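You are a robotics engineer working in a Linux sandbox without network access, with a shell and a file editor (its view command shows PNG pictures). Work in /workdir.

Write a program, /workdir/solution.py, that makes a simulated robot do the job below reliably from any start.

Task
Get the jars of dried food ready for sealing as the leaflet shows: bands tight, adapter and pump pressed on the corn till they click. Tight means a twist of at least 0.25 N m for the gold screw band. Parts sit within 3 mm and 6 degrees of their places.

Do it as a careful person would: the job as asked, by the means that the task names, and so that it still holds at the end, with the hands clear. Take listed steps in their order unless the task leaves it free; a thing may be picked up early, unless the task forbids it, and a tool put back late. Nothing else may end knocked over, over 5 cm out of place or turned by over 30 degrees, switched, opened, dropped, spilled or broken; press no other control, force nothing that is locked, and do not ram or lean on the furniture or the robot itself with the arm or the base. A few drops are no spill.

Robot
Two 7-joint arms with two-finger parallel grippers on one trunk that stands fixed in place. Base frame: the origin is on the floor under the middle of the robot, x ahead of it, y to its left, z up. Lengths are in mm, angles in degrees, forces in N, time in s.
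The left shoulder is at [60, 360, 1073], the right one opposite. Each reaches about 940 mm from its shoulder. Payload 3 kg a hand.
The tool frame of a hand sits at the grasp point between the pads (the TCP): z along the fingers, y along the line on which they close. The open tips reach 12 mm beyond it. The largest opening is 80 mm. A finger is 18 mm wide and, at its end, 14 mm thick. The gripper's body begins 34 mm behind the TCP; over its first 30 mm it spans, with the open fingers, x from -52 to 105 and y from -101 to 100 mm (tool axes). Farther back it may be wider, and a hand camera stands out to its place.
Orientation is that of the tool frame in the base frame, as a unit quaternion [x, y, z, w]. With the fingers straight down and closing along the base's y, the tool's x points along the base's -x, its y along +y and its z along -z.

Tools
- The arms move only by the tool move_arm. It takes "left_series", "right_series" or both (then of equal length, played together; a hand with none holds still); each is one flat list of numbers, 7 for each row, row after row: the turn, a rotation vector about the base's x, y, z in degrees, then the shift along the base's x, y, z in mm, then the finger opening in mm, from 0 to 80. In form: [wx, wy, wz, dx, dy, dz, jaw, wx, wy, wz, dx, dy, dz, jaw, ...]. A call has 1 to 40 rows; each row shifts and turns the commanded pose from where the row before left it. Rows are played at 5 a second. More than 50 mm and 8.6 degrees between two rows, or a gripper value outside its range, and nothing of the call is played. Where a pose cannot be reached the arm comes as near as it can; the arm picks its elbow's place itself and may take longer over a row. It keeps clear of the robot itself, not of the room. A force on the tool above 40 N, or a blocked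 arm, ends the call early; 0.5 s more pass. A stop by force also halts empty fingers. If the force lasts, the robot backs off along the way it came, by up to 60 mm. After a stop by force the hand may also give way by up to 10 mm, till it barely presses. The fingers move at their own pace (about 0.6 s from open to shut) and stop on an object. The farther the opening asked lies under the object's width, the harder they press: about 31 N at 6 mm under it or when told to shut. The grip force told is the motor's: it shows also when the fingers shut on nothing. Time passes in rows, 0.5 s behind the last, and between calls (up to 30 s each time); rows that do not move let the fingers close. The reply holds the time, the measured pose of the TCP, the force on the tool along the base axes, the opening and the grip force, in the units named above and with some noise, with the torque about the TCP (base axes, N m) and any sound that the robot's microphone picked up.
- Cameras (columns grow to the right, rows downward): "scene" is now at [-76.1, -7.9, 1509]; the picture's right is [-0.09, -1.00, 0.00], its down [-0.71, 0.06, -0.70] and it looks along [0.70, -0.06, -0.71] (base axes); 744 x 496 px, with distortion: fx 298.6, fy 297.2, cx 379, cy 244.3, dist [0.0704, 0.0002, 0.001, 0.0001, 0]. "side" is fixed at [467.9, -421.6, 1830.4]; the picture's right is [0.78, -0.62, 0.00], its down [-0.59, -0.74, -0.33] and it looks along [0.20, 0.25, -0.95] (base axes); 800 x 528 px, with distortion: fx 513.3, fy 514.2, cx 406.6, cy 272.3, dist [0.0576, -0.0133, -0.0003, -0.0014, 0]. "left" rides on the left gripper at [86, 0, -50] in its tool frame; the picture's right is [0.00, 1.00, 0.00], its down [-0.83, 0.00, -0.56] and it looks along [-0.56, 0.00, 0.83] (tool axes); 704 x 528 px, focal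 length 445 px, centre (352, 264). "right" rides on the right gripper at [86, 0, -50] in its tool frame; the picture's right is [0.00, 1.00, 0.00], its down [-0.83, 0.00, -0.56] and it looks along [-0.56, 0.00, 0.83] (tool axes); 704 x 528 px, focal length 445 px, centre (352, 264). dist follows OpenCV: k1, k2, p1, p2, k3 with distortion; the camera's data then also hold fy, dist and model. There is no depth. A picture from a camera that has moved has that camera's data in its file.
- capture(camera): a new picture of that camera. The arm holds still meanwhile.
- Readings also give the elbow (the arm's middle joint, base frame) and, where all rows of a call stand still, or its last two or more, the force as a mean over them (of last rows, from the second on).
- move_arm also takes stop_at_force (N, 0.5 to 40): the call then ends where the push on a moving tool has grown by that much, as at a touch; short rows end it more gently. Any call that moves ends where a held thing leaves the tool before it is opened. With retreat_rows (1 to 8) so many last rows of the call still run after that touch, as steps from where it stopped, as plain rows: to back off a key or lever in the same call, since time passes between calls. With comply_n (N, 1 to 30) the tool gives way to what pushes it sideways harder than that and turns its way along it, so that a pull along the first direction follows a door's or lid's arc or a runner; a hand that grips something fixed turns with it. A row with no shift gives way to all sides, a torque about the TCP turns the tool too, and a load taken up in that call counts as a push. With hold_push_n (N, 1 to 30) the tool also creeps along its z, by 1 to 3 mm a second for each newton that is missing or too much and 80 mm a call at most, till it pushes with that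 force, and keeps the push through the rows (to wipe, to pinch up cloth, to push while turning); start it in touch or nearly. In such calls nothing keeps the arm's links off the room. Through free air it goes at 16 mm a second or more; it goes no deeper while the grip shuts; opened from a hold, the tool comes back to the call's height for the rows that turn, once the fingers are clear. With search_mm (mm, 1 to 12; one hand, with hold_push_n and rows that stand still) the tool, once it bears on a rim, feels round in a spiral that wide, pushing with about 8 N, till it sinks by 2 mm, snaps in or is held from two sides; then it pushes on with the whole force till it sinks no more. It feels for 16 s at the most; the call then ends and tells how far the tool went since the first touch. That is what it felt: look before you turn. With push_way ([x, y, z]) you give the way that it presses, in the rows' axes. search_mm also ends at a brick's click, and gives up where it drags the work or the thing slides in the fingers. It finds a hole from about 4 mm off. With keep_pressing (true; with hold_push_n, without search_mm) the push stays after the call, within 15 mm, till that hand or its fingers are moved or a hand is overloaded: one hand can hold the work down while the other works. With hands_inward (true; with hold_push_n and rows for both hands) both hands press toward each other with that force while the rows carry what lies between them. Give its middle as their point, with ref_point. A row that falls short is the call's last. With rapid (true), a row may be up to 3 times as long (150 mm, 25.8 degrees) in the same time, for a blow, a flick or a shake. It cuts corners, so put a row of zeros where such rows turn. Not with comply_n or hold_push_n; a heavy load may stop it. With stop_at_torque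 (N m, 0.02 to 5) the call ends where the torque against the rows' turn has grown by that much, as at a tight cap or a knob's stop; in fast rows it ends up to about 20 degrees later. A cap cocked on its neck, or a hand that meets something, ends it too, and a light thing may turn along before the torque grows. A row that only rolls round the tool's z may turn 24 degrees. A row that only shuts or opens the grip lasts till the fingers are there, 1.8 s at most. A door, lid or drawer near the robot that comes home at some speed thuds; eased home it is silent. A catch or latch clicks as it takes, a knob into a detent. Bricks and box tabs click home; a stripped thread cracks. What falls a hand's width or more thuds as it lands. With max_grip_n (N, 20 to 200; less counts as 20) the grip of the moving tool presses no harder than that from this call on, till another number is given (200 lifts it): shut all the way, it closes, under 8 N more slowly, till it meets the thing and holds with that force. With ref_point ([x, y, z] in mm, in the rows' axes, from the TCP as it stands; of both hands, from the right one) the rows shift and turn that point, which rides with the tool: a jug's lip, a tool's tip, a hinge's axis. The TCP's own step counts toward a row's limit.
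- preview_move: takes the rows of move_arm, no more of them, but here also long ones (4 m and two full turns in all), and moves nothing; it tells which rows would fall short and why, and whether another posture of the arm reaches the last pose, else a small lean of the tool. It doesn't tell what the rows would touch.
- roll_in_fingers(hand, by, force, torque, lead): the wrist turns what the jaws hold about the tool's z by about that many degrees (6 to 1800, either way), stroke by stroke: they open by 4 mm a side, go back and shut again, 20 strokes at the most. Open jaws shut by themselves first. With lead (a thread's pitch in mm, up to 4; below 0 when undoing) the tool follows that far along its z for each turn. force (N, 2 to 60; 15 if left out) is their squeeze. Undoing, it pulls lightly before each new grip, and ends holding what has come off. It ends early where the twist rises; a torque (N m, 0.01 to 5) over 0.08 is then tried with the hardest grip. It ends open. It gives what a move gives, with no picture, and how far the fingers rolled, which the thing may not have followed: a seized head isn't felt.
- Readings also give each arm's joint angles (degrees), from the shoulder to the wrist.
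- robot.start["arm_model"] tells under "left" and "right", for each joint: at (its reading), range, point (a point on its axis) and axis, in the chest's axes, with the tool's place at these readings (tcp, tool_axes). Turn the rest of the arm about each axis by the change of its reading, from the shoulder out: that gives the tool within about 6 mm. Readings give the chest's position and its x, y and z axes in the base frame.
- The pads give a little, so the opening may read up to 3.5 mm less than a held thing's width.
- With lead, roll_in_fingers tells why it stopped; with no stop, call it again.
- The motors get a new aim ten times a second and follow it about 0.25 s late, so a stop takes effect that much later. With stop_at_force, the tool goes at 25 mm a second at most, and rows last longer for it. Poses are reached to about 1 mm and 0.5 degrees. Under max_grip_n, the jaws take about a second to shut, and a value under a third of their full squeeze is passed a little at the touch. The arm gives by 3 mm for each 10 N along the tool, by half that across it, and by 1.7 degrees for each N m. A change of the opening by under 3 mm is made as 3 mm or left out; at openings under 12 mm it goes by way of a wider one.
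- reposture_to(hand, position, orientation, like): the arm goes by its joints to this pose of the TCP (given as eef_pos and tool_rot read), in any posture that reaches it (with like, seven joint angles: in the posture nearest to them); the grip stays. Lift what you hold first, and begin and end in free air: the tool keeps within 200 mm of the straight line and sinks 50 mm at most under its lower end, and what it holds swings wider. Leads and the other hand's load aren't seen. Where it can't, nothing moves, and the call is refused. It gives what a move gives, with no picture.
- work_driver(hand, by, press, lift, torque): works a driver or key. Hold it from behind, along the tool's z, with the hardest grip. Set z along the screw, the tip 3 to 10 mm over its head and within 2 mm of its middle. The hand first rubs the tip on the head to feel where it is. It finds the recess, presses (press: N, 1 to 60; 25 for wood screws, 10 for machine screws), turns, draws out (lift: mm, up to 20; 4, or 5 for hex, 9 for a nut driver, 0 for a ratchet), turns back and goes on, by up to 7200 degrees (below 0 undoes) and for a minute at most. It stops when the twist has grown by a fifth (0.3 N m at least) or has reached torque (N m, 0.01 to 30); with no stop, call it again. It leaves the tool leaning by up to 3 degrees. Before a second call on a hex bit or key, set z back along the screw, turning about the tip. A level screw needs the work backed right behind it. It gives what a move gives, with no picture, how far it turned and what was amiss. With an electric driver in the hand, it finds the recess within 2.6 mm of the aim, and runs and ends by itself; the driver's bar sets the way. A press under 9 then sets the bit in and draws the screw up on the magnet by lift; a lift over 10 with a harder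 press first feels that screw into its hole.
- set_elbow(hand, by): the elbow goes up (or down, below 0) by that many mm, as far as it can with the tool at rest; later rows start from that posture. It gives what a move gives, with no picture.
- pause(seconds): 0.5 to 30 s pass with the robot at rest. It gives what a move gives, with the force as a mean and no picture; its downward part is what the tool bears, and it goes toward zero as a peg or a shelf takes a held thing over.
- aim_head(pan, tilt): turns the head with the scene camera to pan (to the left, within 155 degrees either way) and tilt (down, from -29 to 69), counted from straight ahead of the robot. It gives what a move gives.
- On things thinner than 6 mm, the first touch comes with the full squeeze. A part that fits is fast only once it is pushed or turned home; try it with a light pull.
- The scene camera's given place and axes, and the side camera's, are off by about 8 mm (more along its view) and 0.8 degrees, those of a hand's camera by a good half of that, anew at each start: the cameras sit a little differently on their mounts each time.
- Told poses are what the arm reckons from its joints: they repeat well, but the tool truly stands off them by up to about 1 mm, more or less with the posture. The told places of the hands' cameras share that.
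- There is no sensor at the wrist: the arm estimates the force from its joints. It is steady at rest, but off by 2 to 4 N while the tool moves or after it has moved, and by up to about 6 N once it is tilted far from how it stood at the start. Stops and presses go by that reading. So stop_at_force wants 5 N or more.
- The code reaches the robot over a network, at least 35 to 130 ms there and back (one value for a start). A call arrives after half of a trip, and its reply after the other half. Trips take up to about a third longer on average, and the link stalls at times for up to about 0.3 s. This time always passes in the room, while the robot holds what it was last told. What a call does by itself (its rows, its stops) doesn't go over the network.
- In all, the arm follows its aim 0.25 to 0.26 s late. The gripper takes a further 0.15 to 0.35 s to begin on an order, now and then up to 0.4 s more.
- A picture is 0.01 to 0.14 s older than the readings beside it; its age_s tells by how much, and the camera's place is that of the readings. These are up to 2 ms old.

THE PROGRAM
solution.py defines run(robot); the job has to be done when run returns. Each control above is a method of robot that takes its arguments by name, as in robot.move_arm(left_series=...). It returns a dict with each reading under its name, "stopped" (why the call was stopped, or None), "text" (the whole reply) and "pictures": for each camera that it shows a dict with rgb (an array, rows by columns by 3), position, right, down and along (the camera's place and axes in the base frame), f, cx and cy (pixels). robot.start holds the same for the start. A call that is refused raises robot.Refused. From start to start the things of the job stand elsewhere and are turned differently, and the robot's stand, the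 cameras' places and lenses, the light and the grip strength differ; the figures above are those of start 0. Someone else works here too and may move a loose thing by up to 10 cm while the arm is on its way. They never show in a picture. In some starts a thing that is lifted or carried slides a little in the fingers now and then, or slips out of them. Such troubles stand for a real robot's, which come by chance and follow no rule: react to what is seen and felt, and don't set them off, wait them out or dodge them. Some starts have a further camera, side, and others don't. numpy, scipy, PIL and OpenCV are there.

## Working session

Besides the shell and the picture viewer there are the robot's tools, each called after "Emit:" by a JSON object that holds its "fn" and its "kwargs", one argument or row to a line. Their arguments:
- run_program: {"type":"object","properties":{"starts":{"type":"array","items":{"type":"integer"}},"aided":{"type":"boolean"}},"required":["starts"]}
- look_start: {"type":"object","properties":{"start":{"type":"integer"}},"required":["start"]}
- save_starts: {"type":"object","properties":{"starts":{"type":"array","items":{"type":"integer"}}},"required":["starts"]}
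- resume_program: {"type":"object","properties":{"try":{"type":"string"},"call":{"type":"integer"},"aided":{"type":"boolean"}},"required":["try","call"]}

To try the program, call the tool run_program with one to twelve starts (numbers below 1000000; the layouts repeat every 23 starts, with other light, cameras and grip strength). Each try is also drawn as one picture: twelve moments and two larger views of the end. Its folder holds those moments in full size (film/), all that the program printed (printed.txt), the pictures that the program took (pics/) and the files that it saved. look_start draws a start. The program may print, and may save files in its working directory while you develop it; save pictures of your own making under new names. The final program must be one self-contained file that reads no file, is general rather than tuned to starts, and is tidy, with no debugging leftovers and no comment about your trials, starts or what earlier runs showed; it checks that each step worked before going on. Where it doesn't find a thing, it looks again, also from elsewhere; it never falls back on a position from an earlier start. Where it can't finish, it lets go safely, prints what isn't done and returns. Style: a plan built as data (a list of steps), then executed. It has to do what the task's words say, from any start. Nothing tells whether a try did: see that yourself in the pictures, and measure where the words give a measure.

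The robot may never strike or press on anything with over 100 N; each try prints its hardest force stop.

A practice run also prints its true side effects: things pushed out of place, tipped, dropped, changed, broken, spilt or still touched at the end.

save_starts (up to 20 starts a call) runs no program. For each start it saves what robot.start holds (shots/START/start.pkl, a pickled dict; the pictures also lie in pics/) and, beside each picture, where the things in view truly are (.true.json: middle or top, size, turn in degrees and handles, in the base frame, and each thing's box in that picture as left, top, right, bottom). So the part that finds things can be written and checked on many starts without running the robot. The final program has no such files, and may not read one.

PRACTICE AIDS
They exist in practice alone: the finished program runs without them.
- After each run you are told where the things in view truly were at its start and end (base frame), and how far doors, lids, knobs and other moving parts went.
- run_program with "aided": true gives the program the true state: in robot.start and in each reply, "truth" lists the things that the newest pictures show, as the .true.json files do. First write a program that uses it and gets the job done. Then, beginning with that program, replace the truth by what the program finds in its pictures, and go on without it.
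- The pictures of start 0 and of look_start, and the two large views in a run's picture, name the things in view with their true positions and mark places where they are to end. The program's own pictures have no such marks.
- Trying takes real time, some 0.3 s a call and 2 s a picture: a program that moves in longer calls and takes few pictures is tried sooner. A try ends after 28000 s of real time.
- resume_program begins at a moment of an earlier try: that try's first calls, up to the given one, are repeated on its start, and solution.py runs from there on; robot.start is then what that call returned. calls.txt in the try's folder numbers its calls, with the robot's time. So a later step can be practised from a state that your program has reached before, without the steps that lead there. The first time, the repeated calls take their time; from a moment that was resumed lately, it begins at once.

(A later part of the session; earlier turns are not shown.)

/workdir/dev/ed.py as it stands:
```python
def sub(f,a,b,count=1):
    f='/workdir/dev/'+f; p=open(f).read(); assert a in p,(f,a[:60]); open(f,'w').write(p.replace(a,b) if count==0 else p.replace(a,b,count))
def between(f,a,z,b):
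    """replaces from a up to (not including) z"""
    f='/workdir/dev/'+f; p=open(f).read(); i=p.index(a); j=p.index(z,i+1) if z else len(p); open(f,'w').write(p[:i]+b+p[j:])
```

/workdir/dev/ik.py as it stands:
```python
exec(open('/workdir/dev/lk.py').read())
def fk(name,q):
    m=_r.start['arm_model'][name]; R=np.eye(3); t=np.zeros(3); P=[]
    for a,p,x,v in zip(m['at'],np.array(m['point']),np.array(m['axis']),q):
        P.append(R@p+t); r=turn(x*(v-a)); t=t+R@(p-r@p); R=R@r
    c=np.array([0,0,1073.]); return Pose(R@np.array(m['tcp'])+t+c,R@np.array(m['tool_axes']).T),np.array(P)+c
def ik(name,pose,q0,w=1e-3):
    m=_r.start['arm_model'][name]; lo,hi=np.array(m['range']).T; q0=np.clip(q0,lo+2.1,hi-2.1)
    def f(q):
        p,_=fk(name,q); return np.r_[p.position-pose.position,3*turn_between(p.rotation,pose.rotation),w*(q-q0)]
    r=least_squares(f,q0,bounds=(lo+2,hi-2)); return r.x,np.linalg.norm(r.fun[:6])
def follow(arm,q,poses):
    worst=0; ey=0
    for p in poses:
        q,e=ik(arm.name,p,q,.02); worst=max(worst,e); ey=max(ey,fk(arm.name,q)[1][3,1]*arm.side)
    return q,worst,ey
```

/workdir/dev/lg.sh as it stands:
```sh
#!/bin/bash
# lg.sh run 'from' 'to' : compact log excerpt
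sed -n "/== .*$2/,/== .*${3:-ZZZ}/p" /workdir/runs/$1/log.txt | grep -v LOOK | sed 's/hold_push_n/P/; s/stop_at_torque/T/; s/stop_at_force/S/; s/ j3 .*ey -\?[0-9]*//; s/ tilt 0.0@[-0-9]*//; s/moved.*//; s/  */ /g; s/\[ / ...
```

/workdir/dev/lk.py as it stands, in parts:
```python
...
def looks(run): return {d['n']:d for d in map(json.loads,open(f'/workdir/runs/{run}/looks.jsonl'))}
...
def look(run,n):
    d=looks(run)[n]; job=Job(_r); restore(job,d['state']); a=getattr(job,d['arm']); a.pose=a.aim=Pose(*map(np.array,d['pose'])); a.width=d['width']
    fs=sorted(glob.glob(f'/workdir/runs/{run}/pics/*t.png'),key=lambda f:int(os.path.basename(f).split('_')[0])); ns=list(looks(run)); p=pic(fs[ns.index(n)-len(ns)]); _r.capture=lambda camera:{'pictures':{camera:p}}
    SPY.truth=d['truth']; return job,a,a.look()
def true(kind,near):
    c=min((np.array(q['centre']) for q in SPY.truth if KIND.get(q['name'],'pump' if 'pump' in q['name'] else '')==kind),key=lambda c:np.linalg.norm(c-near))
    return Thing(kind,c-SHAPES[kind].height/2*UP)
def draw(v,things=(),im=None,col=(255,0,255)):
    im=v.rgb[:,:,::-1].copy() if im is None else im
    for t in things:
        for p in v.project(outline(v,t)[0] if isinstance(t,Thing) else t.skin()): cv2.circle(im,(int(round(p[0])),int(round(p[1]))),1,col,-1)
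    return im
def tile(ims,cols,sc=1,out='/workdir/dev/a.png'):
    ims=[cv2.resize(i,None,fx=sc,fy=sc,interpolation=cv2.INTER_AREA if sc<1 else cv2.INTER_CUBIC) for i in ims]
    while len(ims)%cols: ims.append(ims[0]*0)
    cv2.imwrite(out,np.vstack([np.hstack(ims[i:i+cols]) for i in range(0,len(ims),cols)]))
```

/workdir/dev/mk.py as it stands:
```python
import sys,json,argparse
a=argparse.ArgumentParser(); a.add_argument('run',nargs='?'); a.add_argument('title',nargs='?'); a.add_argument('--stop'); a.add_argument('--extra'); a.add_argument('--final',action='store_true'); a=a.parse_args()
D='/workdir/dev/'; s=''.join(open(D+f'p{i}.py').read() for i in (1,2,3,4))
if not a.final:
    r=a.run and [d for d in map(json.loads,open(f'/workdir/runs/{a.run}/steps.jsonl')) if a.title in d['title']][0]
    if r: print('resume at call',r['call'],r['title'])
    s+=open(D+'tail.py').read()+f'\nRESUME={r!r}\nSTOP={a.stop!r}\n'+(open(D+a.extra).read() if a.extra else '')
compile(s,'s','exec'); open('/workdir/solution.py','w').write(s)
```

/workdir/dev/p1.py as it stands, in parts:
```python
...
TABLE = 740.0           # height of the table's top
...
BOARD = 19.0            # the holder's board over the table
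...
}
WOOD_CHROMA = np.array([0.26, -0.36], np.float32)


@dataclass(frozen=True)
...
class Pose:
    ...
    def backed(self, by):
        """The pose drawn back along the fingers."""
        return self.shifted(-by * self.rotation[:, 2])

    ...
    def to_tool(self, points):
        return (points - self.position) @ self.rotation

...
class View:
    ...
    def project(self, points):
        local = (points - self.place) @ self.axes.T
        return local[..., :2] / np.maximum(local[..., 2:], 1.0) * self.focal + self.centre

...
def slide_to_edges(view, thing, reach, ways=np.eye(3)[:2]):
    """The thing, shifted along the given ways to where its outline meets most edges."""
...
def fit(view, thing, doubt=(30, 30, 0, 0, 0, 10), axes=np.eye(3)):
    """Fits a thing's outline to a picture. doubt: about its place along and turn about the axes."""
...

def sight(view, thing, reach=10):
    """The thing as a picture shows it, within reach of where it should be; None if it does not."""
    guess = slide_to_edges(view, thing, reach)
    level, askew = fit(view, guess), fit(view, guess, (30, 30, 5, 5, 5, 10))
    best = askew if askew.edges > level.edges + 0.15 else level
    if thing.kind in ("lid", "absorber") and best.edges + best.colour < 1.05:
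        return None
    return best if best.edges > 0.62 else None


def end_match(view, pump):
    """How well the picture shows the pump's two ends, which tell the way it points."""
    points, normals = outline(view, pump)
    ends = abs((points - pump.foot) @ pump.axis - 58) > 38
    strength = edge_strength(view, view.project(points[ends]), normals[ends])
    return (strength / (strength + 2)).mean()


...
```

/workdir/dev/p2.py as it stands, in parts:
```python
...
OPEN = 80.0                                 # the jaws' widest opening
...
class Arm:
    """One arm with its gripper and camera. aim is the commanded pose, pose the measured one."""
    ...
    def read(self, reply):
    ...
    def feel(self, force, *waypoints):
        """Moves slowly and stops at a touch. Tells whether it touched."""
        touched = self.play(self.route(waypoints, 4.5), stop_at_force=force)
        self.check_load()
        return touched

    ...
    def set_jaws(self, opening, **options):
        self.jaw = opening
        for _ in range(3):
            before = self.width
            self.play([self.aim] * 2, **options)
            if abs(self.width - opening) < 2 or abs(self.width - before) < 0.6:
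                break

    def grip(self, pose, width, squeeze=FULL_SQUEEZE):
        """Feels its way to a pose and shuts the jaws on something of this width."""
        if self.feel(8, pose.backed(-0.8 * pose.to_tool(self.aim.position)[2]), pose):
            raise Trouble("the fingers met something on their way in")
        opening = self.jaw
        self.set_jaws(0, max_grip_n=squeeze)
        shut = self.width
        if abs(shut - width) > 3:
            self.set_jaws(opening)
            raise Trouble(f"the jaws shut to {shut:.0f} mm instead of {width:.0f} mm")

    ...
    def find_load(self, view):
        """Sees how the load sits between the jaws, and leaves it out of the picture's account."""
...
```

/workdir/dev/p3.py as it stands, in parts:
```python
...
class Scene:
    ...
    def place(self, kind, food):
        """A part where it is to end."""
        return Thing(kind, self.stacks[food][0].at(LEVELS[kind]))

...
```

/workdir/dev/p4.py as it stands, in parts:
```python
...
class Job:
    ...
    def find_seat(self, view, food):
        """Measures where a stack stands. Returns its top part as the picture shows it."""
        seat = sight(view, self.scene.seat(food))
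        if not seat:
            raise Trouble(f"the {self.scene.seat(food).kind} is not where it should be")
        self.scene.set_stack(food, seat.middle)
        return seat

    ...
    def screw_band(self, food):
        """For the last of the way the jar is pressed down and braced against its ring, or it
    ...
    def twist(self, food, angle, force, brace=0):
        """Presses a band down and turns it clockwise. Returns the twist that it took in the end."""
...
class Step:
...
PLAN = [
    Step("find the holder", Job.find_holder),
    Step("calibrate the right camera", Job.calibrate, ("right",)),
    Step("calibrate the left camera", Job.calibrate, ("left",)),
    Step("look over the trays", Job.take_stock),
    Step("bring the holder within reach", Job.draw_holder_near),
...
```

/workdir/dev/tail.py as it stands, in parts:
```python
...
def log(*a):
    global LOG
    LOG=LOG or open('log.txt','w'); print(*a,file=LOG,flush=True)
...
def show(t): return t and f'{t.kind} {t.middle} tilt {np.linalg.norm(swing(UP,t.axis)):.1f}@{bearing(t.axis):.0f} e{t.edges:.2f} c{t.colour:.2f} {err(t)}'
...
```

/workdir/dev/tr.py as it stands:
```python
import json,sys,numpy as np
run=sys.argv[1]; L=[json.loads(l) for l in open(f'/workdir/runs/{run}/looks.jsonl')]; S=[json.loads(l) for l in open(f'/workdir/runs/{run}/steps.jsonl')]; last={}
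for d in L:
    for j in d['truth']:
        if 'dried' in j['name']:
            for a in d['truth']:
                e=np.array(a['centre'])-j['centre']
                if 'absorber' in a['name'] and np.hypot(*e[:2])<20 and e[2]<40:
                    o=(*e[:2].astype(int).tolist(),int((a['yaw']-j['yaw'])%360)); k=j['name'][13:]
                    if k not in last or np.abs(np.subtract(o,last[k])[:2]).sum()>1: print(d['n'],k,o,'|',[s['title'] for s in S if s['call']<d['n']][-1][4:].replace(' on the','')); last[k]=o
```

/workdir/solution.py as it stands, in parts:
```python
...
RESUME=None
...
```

```bash
cd /workdir/runs; for r in 033_start4 033_start8 033_start2 033_start3 033_start6 033_start10; do echo $r $(grep -o 'pump[0-9.]*\[[^]]*\]@[-0-9]*' $r/log.txt | uniq | head -3); done; ls ../shots | head -50 | tr '\n' ' '; cd ../dev; cat pl.py; python - <<'E'
import cv2,numpy as np,glob
ims=[]
for s in (4,8,20):
    f=glob.glob(f'/workdir/shots/{s}/pics/*scene.png')[0]; im=cv2.imread(f); ims.append(cv2.resize(im[130:330,130:430],None,fx=2,fy=2,interpolation=cv2.INTER_CUBIC))
cv2.imwrite('a.png',np.hstack(ims))
E
```

```text
033_start4 pump1.2[952.8 311.2 760.2]@88 pump1.2[952.6 311.2 760.2]@88 pump1.2[952.7 311.2 760.2]@88
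033_start8 pump1.1[926.9 239.8 760.2]@85 pump1.1[926.8 240. 760.2]@85 pump1.1[927.5 240.3 760.2]@85
033_start2 pump1.1[826.4 244.3 764.6]@118 pump1.0[824.4 242.9 764.6]@118
033_start3 pump1.1[807.9 130.6 764.6]@173 pump1.1[808.6 130.8 764.6]@174 pump1.1[808.7 130.8 764.6]@173
033_start6 pump1.1[887.3 300.9 760.2]@92
033_start10 pump1.0[905.3 107.4 794.4]@98 pump1.0[904.5 107.8 794.4]@96
0 1 10 11 12 13 14 15 16 17 18 19 2 20 21 22 3 4 5 6 7 8 9 exec(open('/workdir/dev/ik.py').read())
def scenes():
    S={}
    for f in sorted(glob.glob('/workdir/runs/*/steps.jsonl')):
        for d in map(json.loads,open(f)):
            if 'bring the holder' in d['title'] and any(t[0]=='pump' for t in d['state']['loose']): S[int(f.split('start')[1].split('/')[0])%23]=d['state']
    return dict(sorted(S.items()))
def chk(sc,arm,poses):
    home=arm.upright(np.array([530,sc.holder.middle[1]+440*arm.side,1040])); q,_=ik(arm.name,home,np.array([-bearing(home.position-arm.shoulder),0,0,120,0,60,0.])); arm.aim=home
    q,e,ey=follow(arm,q,arm.route([w for p in poses for w in (p.raised_to(980),p,p.raised_to(980))],35)); return e,ey-sc.holder.middle[1]*arm.side
def dry(job,kinds=None,verbose=True):
    sc=job.scene; out=[]; sh=plan_pull(sc,*job.arms); sc.set_holder(replace(sc.holder,middle=sc.holder.middle+sh))
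    seq=[(f,f) for f in FOODS]+[(k,f) for k in ('absorber','lid','band') for f in FOODS if (k,f)!=('band','corn')]+[('adapter','corn'),('pump','corn')]
    def take(g):
        if not g.arm: raise Trouble('nograsp')
        l=g.pose.holding(g.thing); g.arm.load=replace(l,foot=l.foot*[1,0,1],axis=unit(l.axis*[1,0,1])); sc.loose=[o for o in sc.loose if o is not g.thing]; job.last=g
    def aside(arm,spots):
        p=cheapest(Site(sc,s).approach(arm,arm.load) for s in spots); out.append(f'relay {p.thing.kind[:4]}{job.last.cost:.0f}'); arm.load=None; sc.loose.append(p.thing); return p.thing
    job.take=take; job.set_aside=aside
    for k,f in seq:
        if kinds and k not in kinds: sc.loose.remove([t for t in sc.loose if t.kind==k][0])
        else:
            try: p=job.fetch(k,f)
            except Trouble as e: out.append(f'FAIL {k} {[t.middle.round() for t in sc.loose if t.kind==k]}'); return out
            g=job.last
            if verbose and (k=='pump' or g.cost>110): out.append(f'{k[:4]} {g.arm.name[0]}{g.cost:.0f} l{lean_of(g.pose):.0f}/{lean_of(p.pose):.0f}'+(' e%.0f ey%.0f'%chk(sc,g.arm,(g.pose,p.pose))))
            p.arm.load=None
        sc.stacks[f].append(sc.place(k,f))
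    return out
if __name__=='__main__':
  for n,st in scenes().items():
    if len(sys.argv)>1 and str(n) not in sys.argv[1:]: continue
    job=Job(_r); restore(job,st); print(n,*dry(job),sep=' | ')
```

View /workdir/dev/a.png

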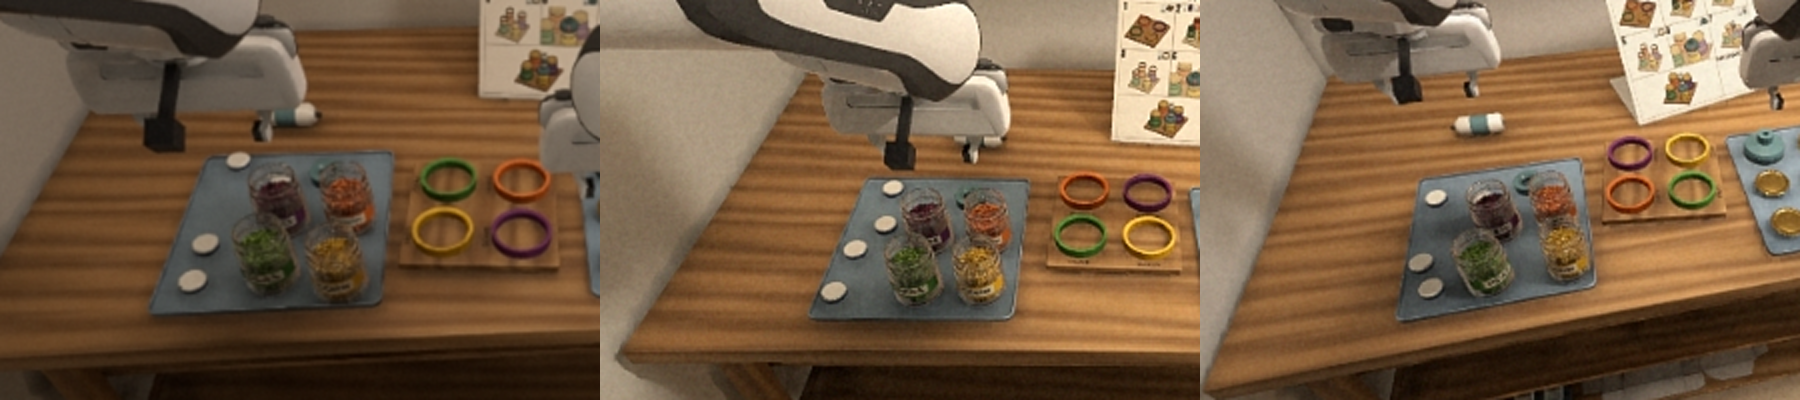

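```bash
cd /workdir/dev; for s in 4 6 10; do echo start $s; python tr.py 033_start$s; done; ./lg.sh 033_start3 'band on the peas' 'band on the carrots' | head -16; ./lg.sh 033_start3 'band on the peas' 'band on the carrots' | grep 'S=6' | awk '{printf "%s %s %s|", $7,$8,$9}'; echo;  ./lg.sh 033_start3 'band on the peas' 'band on the carrots' | grep -A8 ' load' | tail -9
```

```text
start 4
145 peas (-1, 0, 259) | an absorber peas
165 corn (-1, -1, 32) | an absorber corn
187 carrots (0, 0, 251) | an absorber carrots
200 beets (-7, 3, 166) | an absorber beets
208 beets (-1, 0, 166) | an absorber beets
280 peas (1, -2, 261) | w a band peas
289 peas (0, -3, 261) | w a band peas
312 corn (0, 0, 32) | w a band carrots
312 peas (-3, -2, 261) | w a band carrots
387 beets (1, 1, 166) | w a band beets
401 beets (0, 0, 166) | s the adapter corn
start 6
118 peas (3, -1, 357) | an absorber peas
126 peas (-1, 0, 357) | an absorber peas
134 peas (1, -1, 357) | an absorber peas
146 corn (-1, 0, 79) | an absorber corn
154 corn (1, 0, 79) | an absorber corn
166 carrots (-1, 1, 10) | an absorber carrots
180 beets (1, -2, 61) | an absorber beets
188 beets (0, 0, 61) | an absorber beets
360 beets (0, -2, 60) | w a band beets
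374 carrots (0, 0, 10) | s the adapter corn
374 beets (-2, -1, 60) | s the adapter corn
388 corn (0, -1, 79) | s the adapter corn
start 10
117 peas (-1, 2, 68) | an absorber peas
125 peas (0, 0, 68) | an absorber peas
137 corn (-1, 2, 254) | an absorber corn
145 corn (0, 0, 254) | an absorber corn
157 carrots (0, -1, 257) | an absorber carrots
165 carrots (3, 7, 257) | an absorber carrots
173 carrots (-1, -1, 257) | an absorber carrots
212 beets (1, 0, 317) | an absorber beets
323 peas (1, 1, 66) | w a band peas
426 corn (-2, 0, 254) | s the adapter corn
== screw a band on the peas (call 254)
 grasp 13 ('right', ([803.4, -532.3, 752.9]), 'lean 0 roll -32')
 #255 479s r move13 [803.5 -533. 824.1] F [-1 -1 1] Tz -0.14 w 79.9 
 sight band [803.9 -533.3 752.9] e0.79 c1.00 err [0.9 -0.3 -0.1] 
 #257 483s r move15 S=8 [804.3 -533.7 758.9] F [0 0 1] Tz -0.04 w 79.9 
 #258 485s r move2 max_grip_n=200 [804.1 -533.7 758.5] F [0 -1 1] Tz -0.05 w 72.0 
 #259 486s r move2 max_grip_n=200 [804.1 -533.7 758.5] F [0 -1 1] Tz -0.05 w 72.0 
 #260 490s r move20 [577.2 -92.1 932.6] F [0 -1 0] Tz -0.09 w 72.0 
 load [-0.7 -0.2 6.1] pitch -0.1 band [577.8 -91.7 926. ] tilt 0.4@134 e0.91 c0.71 err [0.8 0.3 -1. ]
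 sight lid [568.8 -110.2 857.2] e0.79 c0.99 err [1.8 0.8 -0.8] 
 #262 492s r move4 [568.8 -111.6 880.4] F [-2 -1 1] Tz -0.14 w 72.0 
 #263 493s r move5 S=6 [569.4 -111.5 872.9] F [0 -1 1] Tz -0.12 w 72.0 row 4 (right): TOUCH as was asked; the command
 #264 494s r move2 [567.6 -109.6 874.9] F [0 0 -1] Tz -0.11 w 72.0 
 #265 495s r move4 S=6 [567.7 -109.5 872.7] F [0 0 1] Tz -0.17 w 72.0 row 2 (right): TOUCH as was asked; the command
 #266 496s r move2 [567.8 -111.8 875.1] F [0 0 -1] Tz -0.12 w 72.0 
 #267 497s r move4 S=6 [568. -111.7 872.8] F [0 -2 0] Tz -0.15 w 72.0 row 2 (right): TOUCH as was asked; the command
-111.5 872.9] F|-109.5 872.7] F|-111.7 872.8] F|-109.8 872.9] F|-110.9 872.8] F|-111.3 872.8] F|-109.4 872.4] F|-112. 872.6] F|-110. 871.6] F|-110.4 872.8] F|-112.4 871.4] F|-109.3 870.5] F|-111.1 870.7] F|-111.3 872.8] F|-109.2 872.6] F|-112.6 871.4] F|-109.1 871.5] F|-111.7 871.3] F|-111.4 871.3] F|-108.1 871.4] F|-112.9 871. ]|-110.5 871.3] F|-109.1 871.6] F|-113.5 871. ]|-107.9 860.3] F|
 load [-0.1 -0.2 4.4] pitch 0.3 band [582.7 -92.2 928.6] tilt 0.4@-110 e0.87 c0.67 err [1.7 0.8 -0.4]
 sight lid [571.3 -107.9 857.2] e0.81 c1.00 err [0.3 0.1 0.2] 
 #324 583s r move4 [571.1 -107.5 878.9] F [0 0 2] Tz -0.12 w 72.0 
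 #325 585s r move5 S=6 [570.8 -107.9 860.3] F [-2 0 3] Tz -0.04 w 72.0 row 5 (right): TOUCH as was asked; the command
 #326 587s r move2 [570.8 -107.9 860.3] F [-2 0 3] Tz -0.06 w 79.9 
 #327 588s r move4 [571.3 -107.5 924.6] F [-1 0 1] Tz -0.13 w 79.9 
 sight band [569.9 -108.3 856.3] e0.79 c0.11 err [-0.1 -0.3 0.3] 
 #329 592s r move18 [571. -107.2 924.8] F [0 1 2] Tz -0.23 w 79.9 
 #330 596s r move15 S=8 [571.2 -107.8 860.5] F [0 -1 2] Tz -0.06 w 79.9 
```

```bash
cd /workdir/dev; ./lg.sh 033_start3 'band on the carrots' 'band on the beets' | grep -B5 TROUBLE; ./lg.sh 033_start10 'absorber on the beets' 'lid on the peas' | grep 'grasp\|sight abs\|NONE' | head -5; for s in 3 4 6 8 10; do echo $s $(grep -h 'twist (' ../runs/033_start$s/log.txt | sed "s/twist ('//; s/', 240, 8)/:/; s/.*, 24, \([0-9]*\))/\1→/"); done
```

```text
== screw a band on the carrots (call 349)
 grasp 16 ('right', ([690.7, -573.2, 752.9]), 'lean 0 roll 34')
 #350 646s r move17 [690.3 -573. 823.7] F [-2 2 0] Tz -0.05 w 79.9 
 sight band [691.1 -573.5 751.1] tilt 0.2@-62 e0.94 c1.00 err [1.1 0.5 -1.9] 
 #352 650s r move15 S=8 [690.7 -573.2 757.5] F [-1 1 2] Tz -0.16 w 79.9 row 15 (right): TOUCH as was asked; the comman
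 !! TROUBLE the fingers met something on their way in
 grasp 107 ('left', ([593.7, 261.9, 752.4]), 'lean 20 roll -34')
 sight NONE absorber [593.7 261.9 752.4] None
 grasp 67 ('left', ([621.8, 182.5, 752.4]), 'lean 20 roll 62')
 sight absorber [623. 183.7 752.4] e0.98 c1.00 err [2. 1.7 0.4] 
 sight absorber [709.9 -199.4 835. ] e1.05 c1.00 err [-0.1 0.6 -0. ] 
3 peas: 0.03 8→ 0.46 carrots: -0.08 8→ 0.33 10→ 0.41 12→ 0.68 beets: 0.10 8→ 0.50
4 peas: -0.04 8→ 0.36 10→ 0.69 carrots: 0.12 8→ 0.52 beets: -0.03 8→ 0.34 10→ -0.01 12→ 0.46
6 peas: -0.00 8→ 0.42 carrots: 0.02 8→ 0.54 beets: 0.11 8→ 0.40 10→ 0.57
8 peas: 0.00 8→ 0.43 carrots: -0.04 8→ 0.45 beets: -0.06 8→ 0.49
10 peas: -0.02 8→ 0.50 carrots: 0.01 8→ 0.60 beets: -0.13 8→ 0.49
```

```bash
cd /workdir/dev; ./lg.sh 033_start3 'lid on the peas' 'lid on the corn' | tail -12; cat > dr.py <<'E'
import json,sys,re,glob,numpy as np,collections
stat=collections.defaultdict(list)
for run in sorted(sum([glob.glob(f'/workdir/runs/{p}*') for p in sys.argv[1:]],[])):
    L=[json.loads(l) for l in open(run+'/looks.jsonl')]; S=[json.loads(l) for l in open(run+'/steps.jsonl')]
    calls={int(m.group(1)):l for l in open(run+'/log.txt') for m in [re.match(r' #(\d+) ',l)] if m}; last={}
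    for d in L:
        for j in d['truth']:
            if 'dried' not in j['name']: continue
            for a in d['truth']:
                e=np.array(a['centre'])-j['centre']; k=j['name'][13:]
                if 'absorber' in a['name'] and np.hypot(*e[:2])<20 and e[2]<40:
                    if k in last:
                        n0,e0=last[k]; acts=[]
                        for n in range(n0,d['n']):
                            t=[s['title'] for s in S if s['call']<n][-1]; c=calls.get(n,'')
                            if 'absorber' in t or not (k in t or (k=='corn' and 'pump' in t)): continue
                            w=t.split()[2]
                            m=re.search(r'hold_push_n=(\d+)',c)
                            if m: acts.append(w+'P'+m.group(1))
                            elif 'force=6' in c and 'TOUCH' in c: acts.append(w+'T')
                        key=' '.join(f'{a}x{min(c,3)}' for a,c in collections.Counter(acts).items())
                        if key: stat[key].append(np.hypot(*(e-e0)[:2]))
                    last[k]=(d['n'],e)
for k,v in sorted(stat.items()): print(k,len(v),'rms %.1f'%np.sqrt(np.mean(np.square(v))),' '.join('%.0f'%x for x in sorted(v)[::-1][:12]))
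E
python dr.py 033
```

```text
 #199 392s r move2 max_grip_n=20 [693.8 -474. 765.9] F [0 -1 2] Tz -0.14 w 66.2 
 #200 393s r move2 max_grip_n=20 [693.8 -474. 765.9] F [0 -1 2] Tz -0.13 w 66.2 
 #201 398s r move17 [576.5 -100.3 929.8] F [1 -1 0] Tz -0.04 w 66.2 
 load [-0.8 -0. 8.1] pitch -1.1 lid [577. -99.6 921.7] tilt 1.1@36 e0.65 c1.00 err [2. 1.4 -0.3]
 sight peas [568.2 -110.6 808. ] e0.81 c0.18 err [-1.8 -2.6 0. ] 
 #203 399s r move4 [567.9 -111. 879.8] F [0 -1 0] Tz -0.13 w 66.2 
 #204 401s r move4 S=6 [568.5 -110.6 866.4] F [-1 0 2] Tz -0.15 w 65.9 row 4 (right): TOUCH as was asked; the command
 #205 402s r move2 [568.4 -110.6 866.3] F [-1 0 1] Tz -0.17 w 79.9 
 #206 403s r move4 [566.6 -111.8 931.1] F [-1 1 1] Tz -0.08 w 79.9 
 sight lid [568.7 -110.1 857.2] e0.79 c1.00 err [1.7 0.9 -0.8] 
 sight lid [568.7 -110.3 857.2] e0.79 c1.00 err [1.7 0.7 -0.8] 
== lay a lid on the corn (call 208)
adapterP20x1 adapterP25x1 5 rms 1.3 2 1 1 1 0
bandP24x1 21 rms 1.4 3 2 2 1 1 1 1 1 1 1 1 1
bandP8x1 15 rms 0.9 1 1 1 1 1 1 1 1 1 0 0 0
bandTx1 8 rms 0.7 1 1 1 1 0 0 0 0
bandTx2 2 rms 1.2 1 1
bandTx3 6 rms 1.5 2 2 1 1 1 0
lidTx1 19 rms 0.5 1 1 1 1 0 0 0 0 0 0 0 0
pumpP20x1 3 rms 0.8 1 1 0
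```

```bash
cd /workdir/dev; cat > se.py <<'E'
import sys,re,glob,numpy as np,collections
stat=collections.defaultdict(list); np.set_printoptions(precision=1,suppress=True)
for run in sorted(sum([glob.glob(f'/workdir/runs/{p}*') for p in sys.argv[1:]],[])):
    loaded=False
    for l in open(run+'/log.txt'):
        if 'LOOK' in l: arm=l.split()[-1][0]; n=l.split()[0]; loaded=False
        m=re.search(r'(sight|load).*?(\w+( ring)?) \[([^\]]*)\] tilt ([\d.]+).* e([\d.]+) .*err \[([^\]]*)\]',l)
        if not m: continue
        k=m.group(2); k='ring' if 'ring' in k else 'jar' if k in('peas','corn','carrots','beets') else k
        p=np.array(m.group(4).split(),float); e=np.array(m.group(7).split(),float)
        if m.group(1)=='load': loaded=True; key=f'load {k} {arm}'
        elif p[2]>800 or k=='ring': key=f'{"peek" if loaded else "free"} {k} {arm}'
        else: continue
        stat[key].append((np.hypot(*e[:2]),*e[:2],run.split('/')[-1].replace('_start','_')+n))
for k,v in sorted(stat.items()):
    a=np.array([x[:3] for x in v]); print(k,len(v),'mean',a[:,1:].mean(0),'sd',a[:,1:].std(0),*[f'{x[0]:.1f}:{x[3]}' for x in sorted(v)[::-1][:3] if x[0]>2.2])
E
python se.py 029 033
```

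```text
free absorber l 55 mean [ 0.2 -0.5] sd [0.7 1.1] 6.3:033_10#157 2.3:029_22#175
free absorber r 16 mean [0.4 0.6] sd [0.3 0.8] 2.5:029_7#223
free band r 102 mean [ 0.3 -0.1] sd [0.8 0.8]
free jar l 92 mean [ 0.3 -0.4] sd [0.7 0.8] 2.6:029_22#97 2.5:029_22#155 2.2:029_22#183
free jar r 35 mean [0.1 0.3] sd [0.8 0.6]
free lid l 4 mean [-1.1  0.5] sd [0.3 0.4]
free lid r 91 mean [0.5 0.4] sd [0.5 0.8] 2.4:029_7#249 2.4:029_7#248
load absorber l 36 mean [ 0.2 -0.9] sd [1.5 1.2] 3.3:029_1#165 3.2:029_1#185 3.1:033_10#112
load band r 28 mean [0.6 1. ] sd [0.5 0.7] 2.6:029_7#357 2.3:029_22#312
load jar l 38 mean [ 0.2 -0.5] sd [0.7 0.8] 2.4:029_22#130
load jar r 1 mean [-0.3  1. ] sd [0. 0.]
load lid r 36 mean [0.3 0.6] sd [0.6 0.7] 2.4:033_3#202 2.3:033_8#259 2.2:029_1#264
peek jar l 36 mean [ 0.1 -0.2] sd [0.8 0.7]
peek jar r 36 mean [0.2 0. ] sd [0.7 0.9] 3.2:033_3#202 2.3:029_5#227
peek lid r 28 mean [0.6 0.4] sd [0.5 0.5]
```

```bash
cd /workdir/dev; cat > t2.py <<'E'
exec(open('lk.py').read())
ims=[]
def crop(im,v,p,r=120):
    c=v.project(p).astype(int); im=cv2.copyMakeBorder(im,r,r,r,r,0); return im[c[1]:c[1]+2*r,c[0]:c[0]+2*r]
for run,n,kind,food in (('033_start10',157,'absorber','carrots'),('033_start3',202,'peas','peas'),('029_start22',155,'peas','peas')):
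    job,a,v=look(run,n)
    if a.load: a.find_load(v)
    t=sight(v,job.scene.place(kind,food),13 if kind=='absorber' else 10); print(show(t))
    g=true(kind,t.middle); f=fit(v,g); print('  from truth',show(f))
    ims+=[crop(draw(v),v,t.top),crop(draw(v,[t]),v,t.top)]
tile(ims[::2]+ims[1::2],3,2)
E
python t2.py
```

```text
absorber [707.5 -84.2 835. ] tilt 0.0@-113 e0.66 c0.90 err [ 0.5  0.8 -0. ]
  from truth absorber [707.5 -84.3 835. ] tilt 0.0@-110 e0.65 c0.90 err [ 0.5  0.7 -0. ]
peas [ 568.2 -110.6  808. ] tilt 0.0@-152 e0.81 c0.18 err [-1.8 -2.6  0. ]
  from truth peas [ 570.4 -108.4  808. ] tilt 0.0@-120 e0.91 c0.18 err [ 0.4 -0.4  0. ]
peas [700.5 -92.4 808. ] tilt 0.0@-59 e0.90 c0.08 err [-0.5 -2.4  0. ]
  from truth peas [701.  -90.1 808. ] tilt 0.0@44 e0.68 c0.06 err [-0.  -0.1  0. ]
```

View /workdir/dev/a.png

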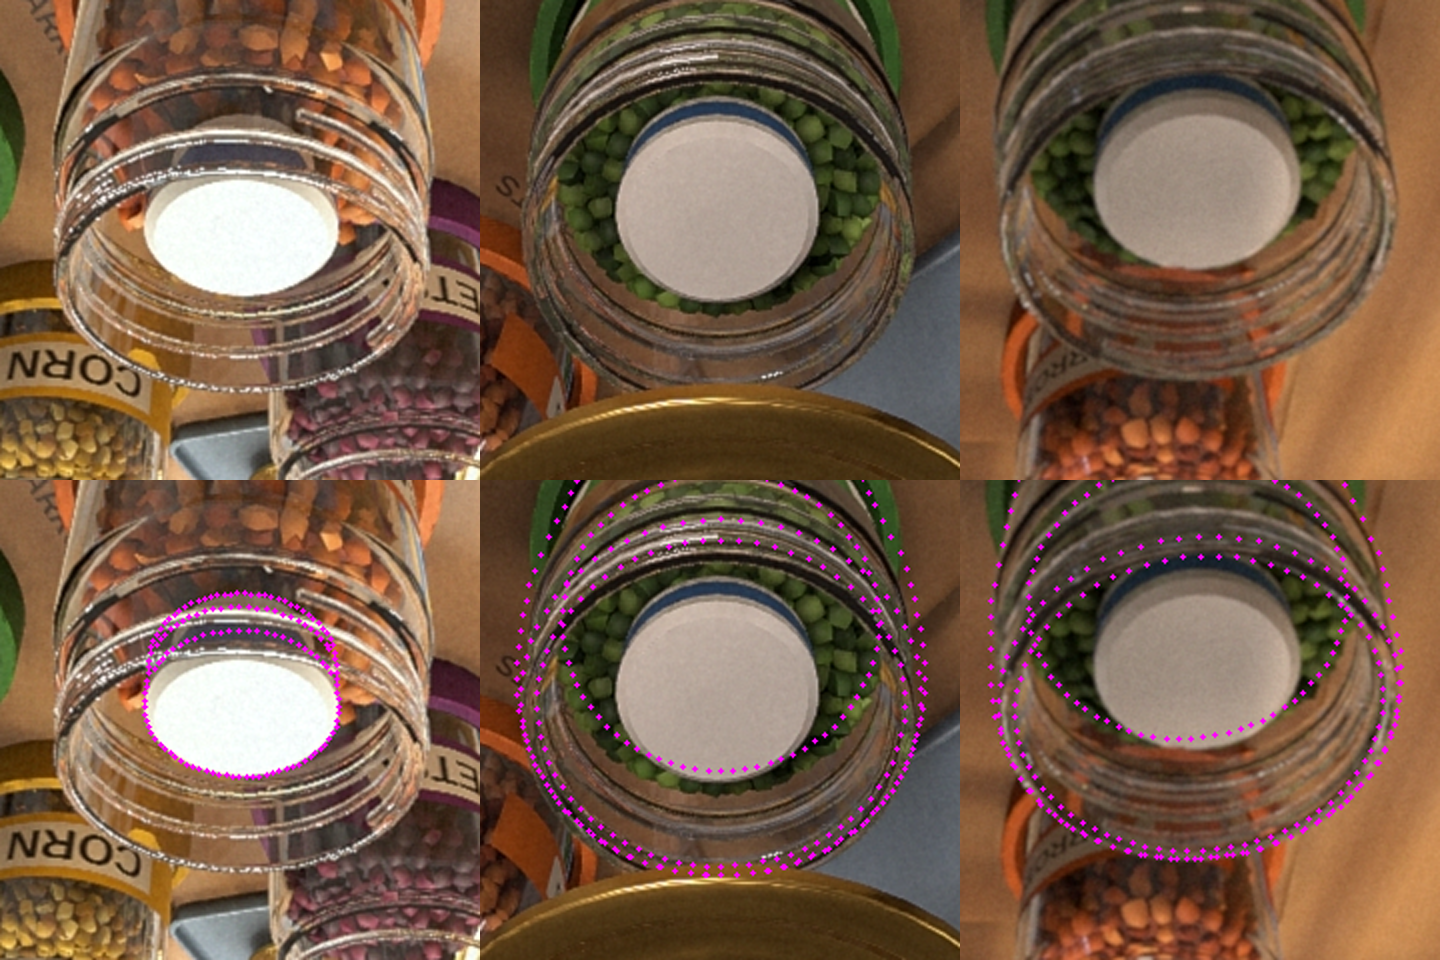

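```bash
cd /workdir/dev; cat > e2.py <<'E'
from ed import *
between('p1.py','def sight(','def end_match','''def sight(view, thing, reach=10):
    """The thing as a picture shows it, within reach of where it should be; None if it does not."""
    guess = slide_to_edges(view, thing, reach)
    best = max(fit(view, thing), fit(view, guess), key=lambda level: level.edges)
    if best.edges < SEEN or thing.foot[2] < TABLE + BOARD or thing.kind == "pump":
        askew = fit(view, guess, (30, 30, 5, 5, 5, 10))
        best = askew if askew.edges > best.edges + 0.15 else best
    if thing.kind in ("lid", "absorber") and best.edges + best.colour < 1.05:
        return None
    return best if best.edges >= SEEN else None


''')
sub('p1.py','''WOOD_CHROMA = np.array([0.26, -0.36], np.float32)
''','''WOOD_CHROMA = np.array([0.26, -0.36], np.float32)
SEEN = 0.62             # how well a thing's edges have to match a picture
''')
sub('p2.py','''        if self.feel(8, pose.backed(-0.8 * pose.to_tool(self.aim.position)[2]), pose):
            raise''','''        self.feel(8, pose.backed(-0.8 * pose.to_tool(self.aim.position)[2]), pose)
        if np.linalg.norm(self.pose.position - pose.position) > 3:
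            raise''')
E
python e2.py; ./lg.sh 033_start4 'band on the peas' 'band on the carrots' | sed -n '8,60p' | sed 's/ as was asked.*//'
```

```text
 #268 533s r move19 [754.1 48. 932.8] F [-2 1 0] Tz 0.06 w 70.4 
 load [-0.1 -0.1 6.7] pitch 0.3 band [754.2 48. 925.6] tilt 0.6@-137 e0.77 c0.55 err [0.2 2. -0.4]
 sight lid [739.1 34.8 857.2] e0.90 c0.98 err [0.1 0.8 0.2] 
 #270 535s r move4 [738.5 33.7 880.4] F [0 0 0] Tz 0.08 w 70.4 
 #271 536s r move5 S=6 [738.9 34.8 873.6] F [0 -1 0] Tz -0.02 w 70.4 row 4 (right): TOUCH
 #272 537s r move2 [738.7 35.1 875.2] F [-1 0 -1] Tz -0.03 w 70.4 
 #273 538s r move4 S=6 [738.7 34.3 873.8] F [-2 1 1] Tz -0.12 w 70.4 row 2 (right): TOUCH
 #274 539s r move2 [738.6 34.7 875.7] F [-1 0 0] Tz 0.15 w 70.4 
 #275 540s r move4 S=6 [738.7 34.9 873.4] F [-1 0 1] Tz 0.20 w 70.4 row 3 (right): TOUCH
 #276 542s r move2 [739.2 35.2 874.9] F [-2 0 -1] Tz 0.11 w 70.4 
 #277 543s r move4 S=6 [740. 34.8 862.8] F [-1 0 0] Tz -0.10 w 70.4 row 4 (right): TOUCH
 #278 545s r move2 [740. 34.8 862.7] F [-2 0 1] Tz -0.09 w 80.0 
 #279 546s r move4 [739.9 35.7 928.1] F [-1 0 0] Tz -0.06 w 80.0 
 sight band [739.1 33.5 856.3] e0.78 c0.11 err [0.1 0.5 0.3] 
 #281 551s r move20 [737.7 35.8 926. ] F [0 1 0] Tz 0.01 w 80.0 
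 #282 554s r move15 S=8 [739.9 34.4 860.8] F [-2 0 0] Tz 0.19 w 80.0 
 #283 556s r move2 max_grip_n=200 [740. 34.1 860.9] F [-2 0 0] Tz 0.22 w 70.4 
 #284 557s r move2 max_grip_n=200 [740. 34.1 860.9] F [-2 0 0] Tz 0.21 w 70.4 
 #285 564s r move32 P=8 T=0.75 [739. 34.7 856.6] F [1 0 8] Tz 0.07 w 70.4 
 #286 565s r move2 [739.1 34.7 856.6] F [1 1 3] Tz -0.02 w 70.4 
 #287 567s r move2 [738.6 34.6 855.7] F [-2 1 1] Tz 0.01 w 80.0 
 #288 568s r move4 [738.8 35.1 921.2] F [-2 0 0] Tz 0.14 w 80.0 
 twist ('peas', 240, 8) -0.04
 sight band [739.8 33.7 851.5] e0.88 c0.11 err [-0.2 -0.3 -0.5] 
 #290 573s r move19 [738.7 34.5 920.3] F [-1 0 0] Tz 0.10 w 80.0 
 #291 576s r move15 S=8 [738.8 35.4 856.3] F [-1 -1 0] Tz 0.13 w 80.0 
 #292 578s r move2 max_grip_n=200 [738.9 35.5 856.4] F [0 0 0] Tz 0.13 w 71.2 
 #293 579s r move2 max_grip_n=200 [738.9 35.5 856.4] F [-1 0 0] Tz 0.12 w 71.2 
 #294 586s r move32 P=24 T=0.75 [736.4 32. 855. ] F [10 7 24] Tz 0.53 w 71.2 
 #295 588s r move6 [739.4 33.7 853.9] F [2 1 9] Tz 0.34 w 71.2 
 #296 590s r move2 [739.4 33.7 853.9] F [0 1 0] Tz 0.23 w 80.0 
 #297 591s r move4 [737.9 33.2 912.5] F [-1 0 -1] Tz 0.07 w 80.0 
 twist ('peas', 60, 24, 8) 0.36
 sight band [739.2 33.4 851.5] e0.78 c0.11 err [0.2 0.4 -0.5] 
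 #299 593s r move8 [739.5 35.4 921.7] F [0 0 0] Tz -0.01 w 80.0 
 #300 597s r move15 S=8 [739.4 34.9 857.1] F [-1 -1 1] Tz 0.02 w 80.0 
 #301 599s r move2 max_grip_n=200 [739.3 34.7 856.8] F [-3 1 2] Tz -0.03 w 71.2 
 #302 600s r move2 max_grip_n=200 [739.3 34.7 856.8] F [-3 0 2] Tz -0.03 w 71.2 
 #303 607s r move32 P=24 T=0.75 [735.9 31.7 855.3] F [11 7 24] Tz 0.68 w 70.8 
 #304 609s r move6 [738.9 33.3 854.2] F [2 0 10] Tz 0.15 w 70.8 
 #305 610s r move2 [738.8 33.4 854.2] F [-1 0 1] Tz 0.02 w 80.0 
 #306 612s r move4 [736.8 33.5 911.5] F [-1 0 -1] Tz 0.00 w 80.0 
 twist ('peas', 60, 24, 10) 0.69
 #307 613s r move2 [736.9 33.5 911.9] F [-1 0 0] Tz 0.02 w 56.0 
 #308 614s r move4 [739.1 34.9 881.1] F [-1 0 1] Tz 0.26 w 56.0 
 #309 616s r move3 S=8 [739.3 35.4 873. ] F [-3 -1 6] Tz -0.10 w 56.0 
 #310 617s r move2 [738.6 34.4 933.4] F [0 -1 -1] Tz 0.05 w 56.0 
== screw a band on the carrots (call 310)
```

```bash
cd /workdir/dev; cat > x4.py <<'E'

ATTEMPTS=1
def offs(food):
    j=[np.array(t['centre']) for t in SPY.truth if t['name'].endswith('dried '+food)]
    a=[np.array(t['centre']) for t in SPY.truth if 'absorber' in t['name']]
    return min(((x-j[0])[:2] for x in a),key=np.linalg.norm) if j and a else np.full(2,np.nan)
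def experiment(job):
    V=[(60,24,10,200),(0.1,24,10,200),(0.1,24,0,200),(0.1,2,0,200),(60,8,0,200),(15,24,10,200),(60,24,10,35)]; R={v:[] for v in V}
    food='peas'; job.screw_band(food); arm=job.right; arm.jaw=OPEN; arm.set_jaws(OPEN); g=Arm.grip
    arm.look(); last=offs(food)
    for rep in range(7):
        for v in V:
            Arm.grip=lambda s,p,w,q=200: g(s,p,w,v[3])
            t=job.twist(food,*v[:3]); job.find_seat(arm.look(),food); now=offs(food); R[v].append((now-last,t)); last=now
    for v in V: print(v,' '.join('%d,%d'%tuple(d) for d,t in R[v]),'T',np.round([t for d,t in R[v]],2).tolist())
    print(last)
PLAN[[s.title for s in PLAN].index(RESUME['title']):]=[Step(RESUME['title'],experiment)]
E
python mk.py 033_start4 'band on the peas' --extra x4.py
```

```text
resume at call 262 screw a band on the peas
```

Emit:
{"fn": "resume_program", "kwargs": {
  "try": "033_start4",
  "call": 262,
  "aided": true
}}

```text
start 4: the program ran to its end; ended at 1569 s after 527 calls; force stops 0; side effects: none; picture: runs/034_start4/film.png
truly, at the start (base frame, mm): jar holder middle [698.0, -13.0, 758.0], turned 176.0 degrees; jar of dried corn middle [570.0, 188.0, 793.0], turned -93.0 degrees; oxygen absorber middle [580.0, 390.0, 752.0], turned -90.0 degrees; gold jar lid middle [588.0, -217.0, 758.0], turned -93.0 degrees; jar of dried peas middle [591.0, 285.0, 793.0], turned -90.0 degrees; oxygen absorber middle [650.0, 390.0, 752.0], turned -90.0 degrees; gold jar lid middle [582.0, -317.0, 758.0], turned -93.0 degrees; jar of dried carrots middle [695.0, 185.0, 793.0], turned -90.0 degrees; oxygen absorber middle [778.0, 304.0, 752.0], turned -131.0 degrees; gold jar lid middle [692.0, -223.0, 758.0], turned -93.0 degrees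; jar of dried beets middle [695.0, 285.0, 793.0], turned -90.0 degrees; oxygen absorber middle [837.0, 382.0, 752.0], turned 126.0 degrees; gold jar lid middle [686.0, -323.0, 758.0], turned -93.0 degrees; gold screw band middle [576.0, -417.0, 753.0], turned -93.0 degrees; gold screw band middle [680.0, -423.0, 753.0], turned -93.0 degrees; gold screw band middle [791.0, -422.0, 753.0], turned 42.0 degrees
truly, at the end (base frame, mm): jar holder middle [676.0, -18.0, 758.0], turned 176.0 degrees; jar of dried corn middle [623.0, 40.0, 808.0], turned -113.0 degrees; oxygen absorber middle [729.0, -82.0, 835.0], turned 151.0 degrees; gold jar lid middle [614.0, -73.0, 857.0], turned -103.0 degrees; jar of dried peas middle [738.0, 31.0, 808.0], turned 138.0 degrees; oxygen absorber middle [623.0, 39.0, 835.0], turned -81.0 degrees; gold jar lid middle [624.0, 39.0, 857.0], turned -86.0 degrees; jar of dried carrots middle [729.0, -82.0, 808.0], turned -100.0 degrees; oxygen absorber middle [736.0, 27.0, 835.0], turned 37.0 degrees; gold jar lid middle [729.0, -82.0, 857.0], turned -164.0 degrees; jar of dried beets middle [614.0, -74.0, 808.0], turned -90.0 degrees; oxygen absorber middle [613.0, -74.0, 835.0], turned 76.0 degrees; gold jar lid middle [738.0, 31.0, 857.0], turned 52.0 degrees; gold screw band middle [576.0, -417.0, 753.0], turned -93.0 degrees; gold screw band middle [738.0, 31.0, 851.0], turned 125.0 degrees; gold screw band middle [791.0, -422.0, 753.0], turned 42.0 degrees
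(60, 24, 10, 200) -2,0 2,-1 1,-1 1,2 5,-4 -2,4 1,-3 T [0.39, 0.59, 0.48, 0.47, 0.47, 0.41, 0.42]
(0.1, 24, 10, 200) 1,0 -1,0 -1,0 -1,-1 1,1 1,0 0,0 T [0.18, 0.05, -0.22, -0.18, -0.06, -0.06, -0.04]
(0.1, 24, 0, 200) 0,1 0,1 1,0 1,1 -1,0 -1,0 0,0 T [0.16, 0.01, 0.02, -0.06, 0.0, 0.04, -0.03]
(0.1, 2, 0, 200) 1,-1 1,0 0,0 0,0 1,-1 0,0 0,0 T [-0.01, 0.12, 0.01, 0.02, 0.05, -0.08, 0.01]
(60, 8, 0, 200) -1,2 -1,-1 -1,0 1,0 -2,-5 3,4 -1,-4 T [0.02, -0.06, 0.12, 0.06, -0.04, 0.14, 0.03]
(15, 24, 10, 200) 0,-1 0,1 1,-1 -2,2 0,-2 1,0 -1,0 T [0.52, 0.51, 0.55, 0.28, 0.51, 0.57, 0.38]
(60, 24, 10, 35) 0,1 0,0 -3,0 2,3 -7,1 4,0 -4,-1 T [0.54, 0.43, 0.57, 0.43, 0.53, 0.41, 0.51]
[-2. -4.]
The jars are ready for sealing.
```

```bash
cd /workdir/dev; cat > t3.py <<'E'
import json,re,numpy as np,collections
run='/workdir/runs/034_start4'; L={d['n']:d for d in map(json.loads,open(run+'/looks.jsonl'))}
def st(n):
    T=L[n]['truth']; j=[t for t in T if t['name'].endswith('peas')][0]; a=min((t for t in T if 'absorber' in t['name']),key=lambda t:np.hypot(*(np.subtract(t['centre'],j['centre'])[:2])))
    e=complex(*np.subtract(a['centre'],j['centre'])[:2]); return e*np.exp(-1j*np.radians(j['yaw'])),j['yaw'],(a['yaw']-j['yaw'])%360
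R=collections.defaultdict(list); pend=None
for l in open(run+'/log.txt'):
    if 'LOOK' in l:
        try: s=st(int(l.split()[0][1:]))
        except Exception: continue
        if pend: R[pend].append((abs(s[0]-last[0]),(last[1]-s[1]+180)%360-180)); pend=None
        last=s
    if 'twist (' in l: pend=l.split("'peas',")[1].split(')')[0]
for k,v in R.items(): print(k,'rms %.2f'%np.sqrt(np.mean([a*a for a,b in v])),' '.join('%.1f/%d'%x for x in v))
E
python t3.py
```

```text
 240, 8 rms 1.00 1.0/3
 60, 24, 8 rms 1.00 1.0/26
 60, 24, 10 rms 1.45 1.3/55 0.5/57 1.5/59 1.0/60 0.6/57 1.7/60 1.0/54 2.6/47 1.3/57 2.9/50 0.4/58 0.9/48 1.3/52 0.9/59
 0.1, 24, 10 rms 1.05 1.0/-1 1.0/1 1.0/-3 1.3/-4 1.4/-1 1.0/-1 0.3/-4
 0.1, 24, 0 rms 1.00 1.0/0 1.0/2 1.0/0 1.4/0 1.0/0 1.0/0 0.0/0
 0.1, 2, 0 rms 0.85 1.4/0 1.0/0 0.0/0 0.0/0 1.4/0 0.0/0 0.1/1
 60, 8, 0 rms 1.06 1.5/60 1.4/59 1.0/56 0.5/57 1.4/60 0.6/60 0.3/56
 15, 24, 10 rms 1.49 1.2/14 1.0/9 1.4/13 2.9/5 1.4/13 0.4/13 0.7/14
```

```bash
cd /workdir/dev; ./lg.sh 034_start4 'band on' | grep -B6 "15, 24, 10" | grep -v 'move4\|^--' | cut -d' ' -f5- | sed -n '13,30p'; python - <<'E'
import json,numpy as np
for d in list(map(json.loads,open('/workdir/runs/034_start4/looks.jsonl')))[4::4]:
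    T=d['truth']; j=[t for t in T if t['name'].endswith('peas')][0]; b=min((t for t in T if 'band' in t['name']),key=lambda t:np.hypot(*(np.subtract(t['centre'],j['centre'])[:2])))
    print(int((b['yaw']-j['yaw'])%360),end=' ')
print(j)
E
```

```text
move2 max_grip_n=200 [737.8 33.7 856.3] F [0 0 2] Tz 0.21 w 72.0 
move2 max_grip_n=200 [737.8 33.7 856.3] F [0 0 2] Tz 0.22 w 72.0 
move32 P=24 T=0.75 [733.9 29.3 855.7] F [10 6 25] Tz 0.69 w 72.0 
move6 [737.6 32.2 854.2] F [1 -1 8] Tz 0.11 w 72.0 
move2 [737.7 32.2 854.2] F [-1 -1 0] Tz 0.06 w 80.0 
24, 10) 0.55
move2 max_grip_n=200 [737.4 33.5 857.5] F [0 0 1] Tz 0.11 w 72.0 
move2 max_grip_n=200 [737.4 33.5 857.5] F [0 0 1] Tz 0.10 w 72.0 
move32 P=24 T=0.75 [731.4 28.4 853.2] F [4 4 24] Tz 0.36 w 71.2 
move6 [734.5 31.4 853.3] F [-5 -4 11] Tz 0.25 w 71.2 
move2 [734.4 31.2 853.2] F [-1 -2 0] Tz 0.05 w 80.0 
24, 10) 0.28
move2 max_grip_n=200 [737.6 33. 857.1] F [-1 0 0] Tz 0.01 w 70.4 
move2 max_grip_n=200 [737.6 33.1 857.1] F [0 0 0] Tz 0.02 w 70.4 
move32 P=24 T=0.75 [733.9 30. 857.4] F [8 7 25] Tz 0.62 w 70.4 
move6 [736.9 31.4 856.3] F [0 1 11] Tz 0.13 w 70.4 
move2 [736.9 31.4 856.3] F [1 1 0] Tz 0.20 w 80.0 
24, 10) 0.51
352 350 350 350 348 348 349 348 348 348 348 348 347 348 348 347 347 347 348 347 347 347 347 348 347 {'name': 'jar of dried peas', 'centre': [738.0, 31.0, 808.0], 'size': [73.0, 73.0, 98.0], 'yaw': -163.0, 'tilt': 0}
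```

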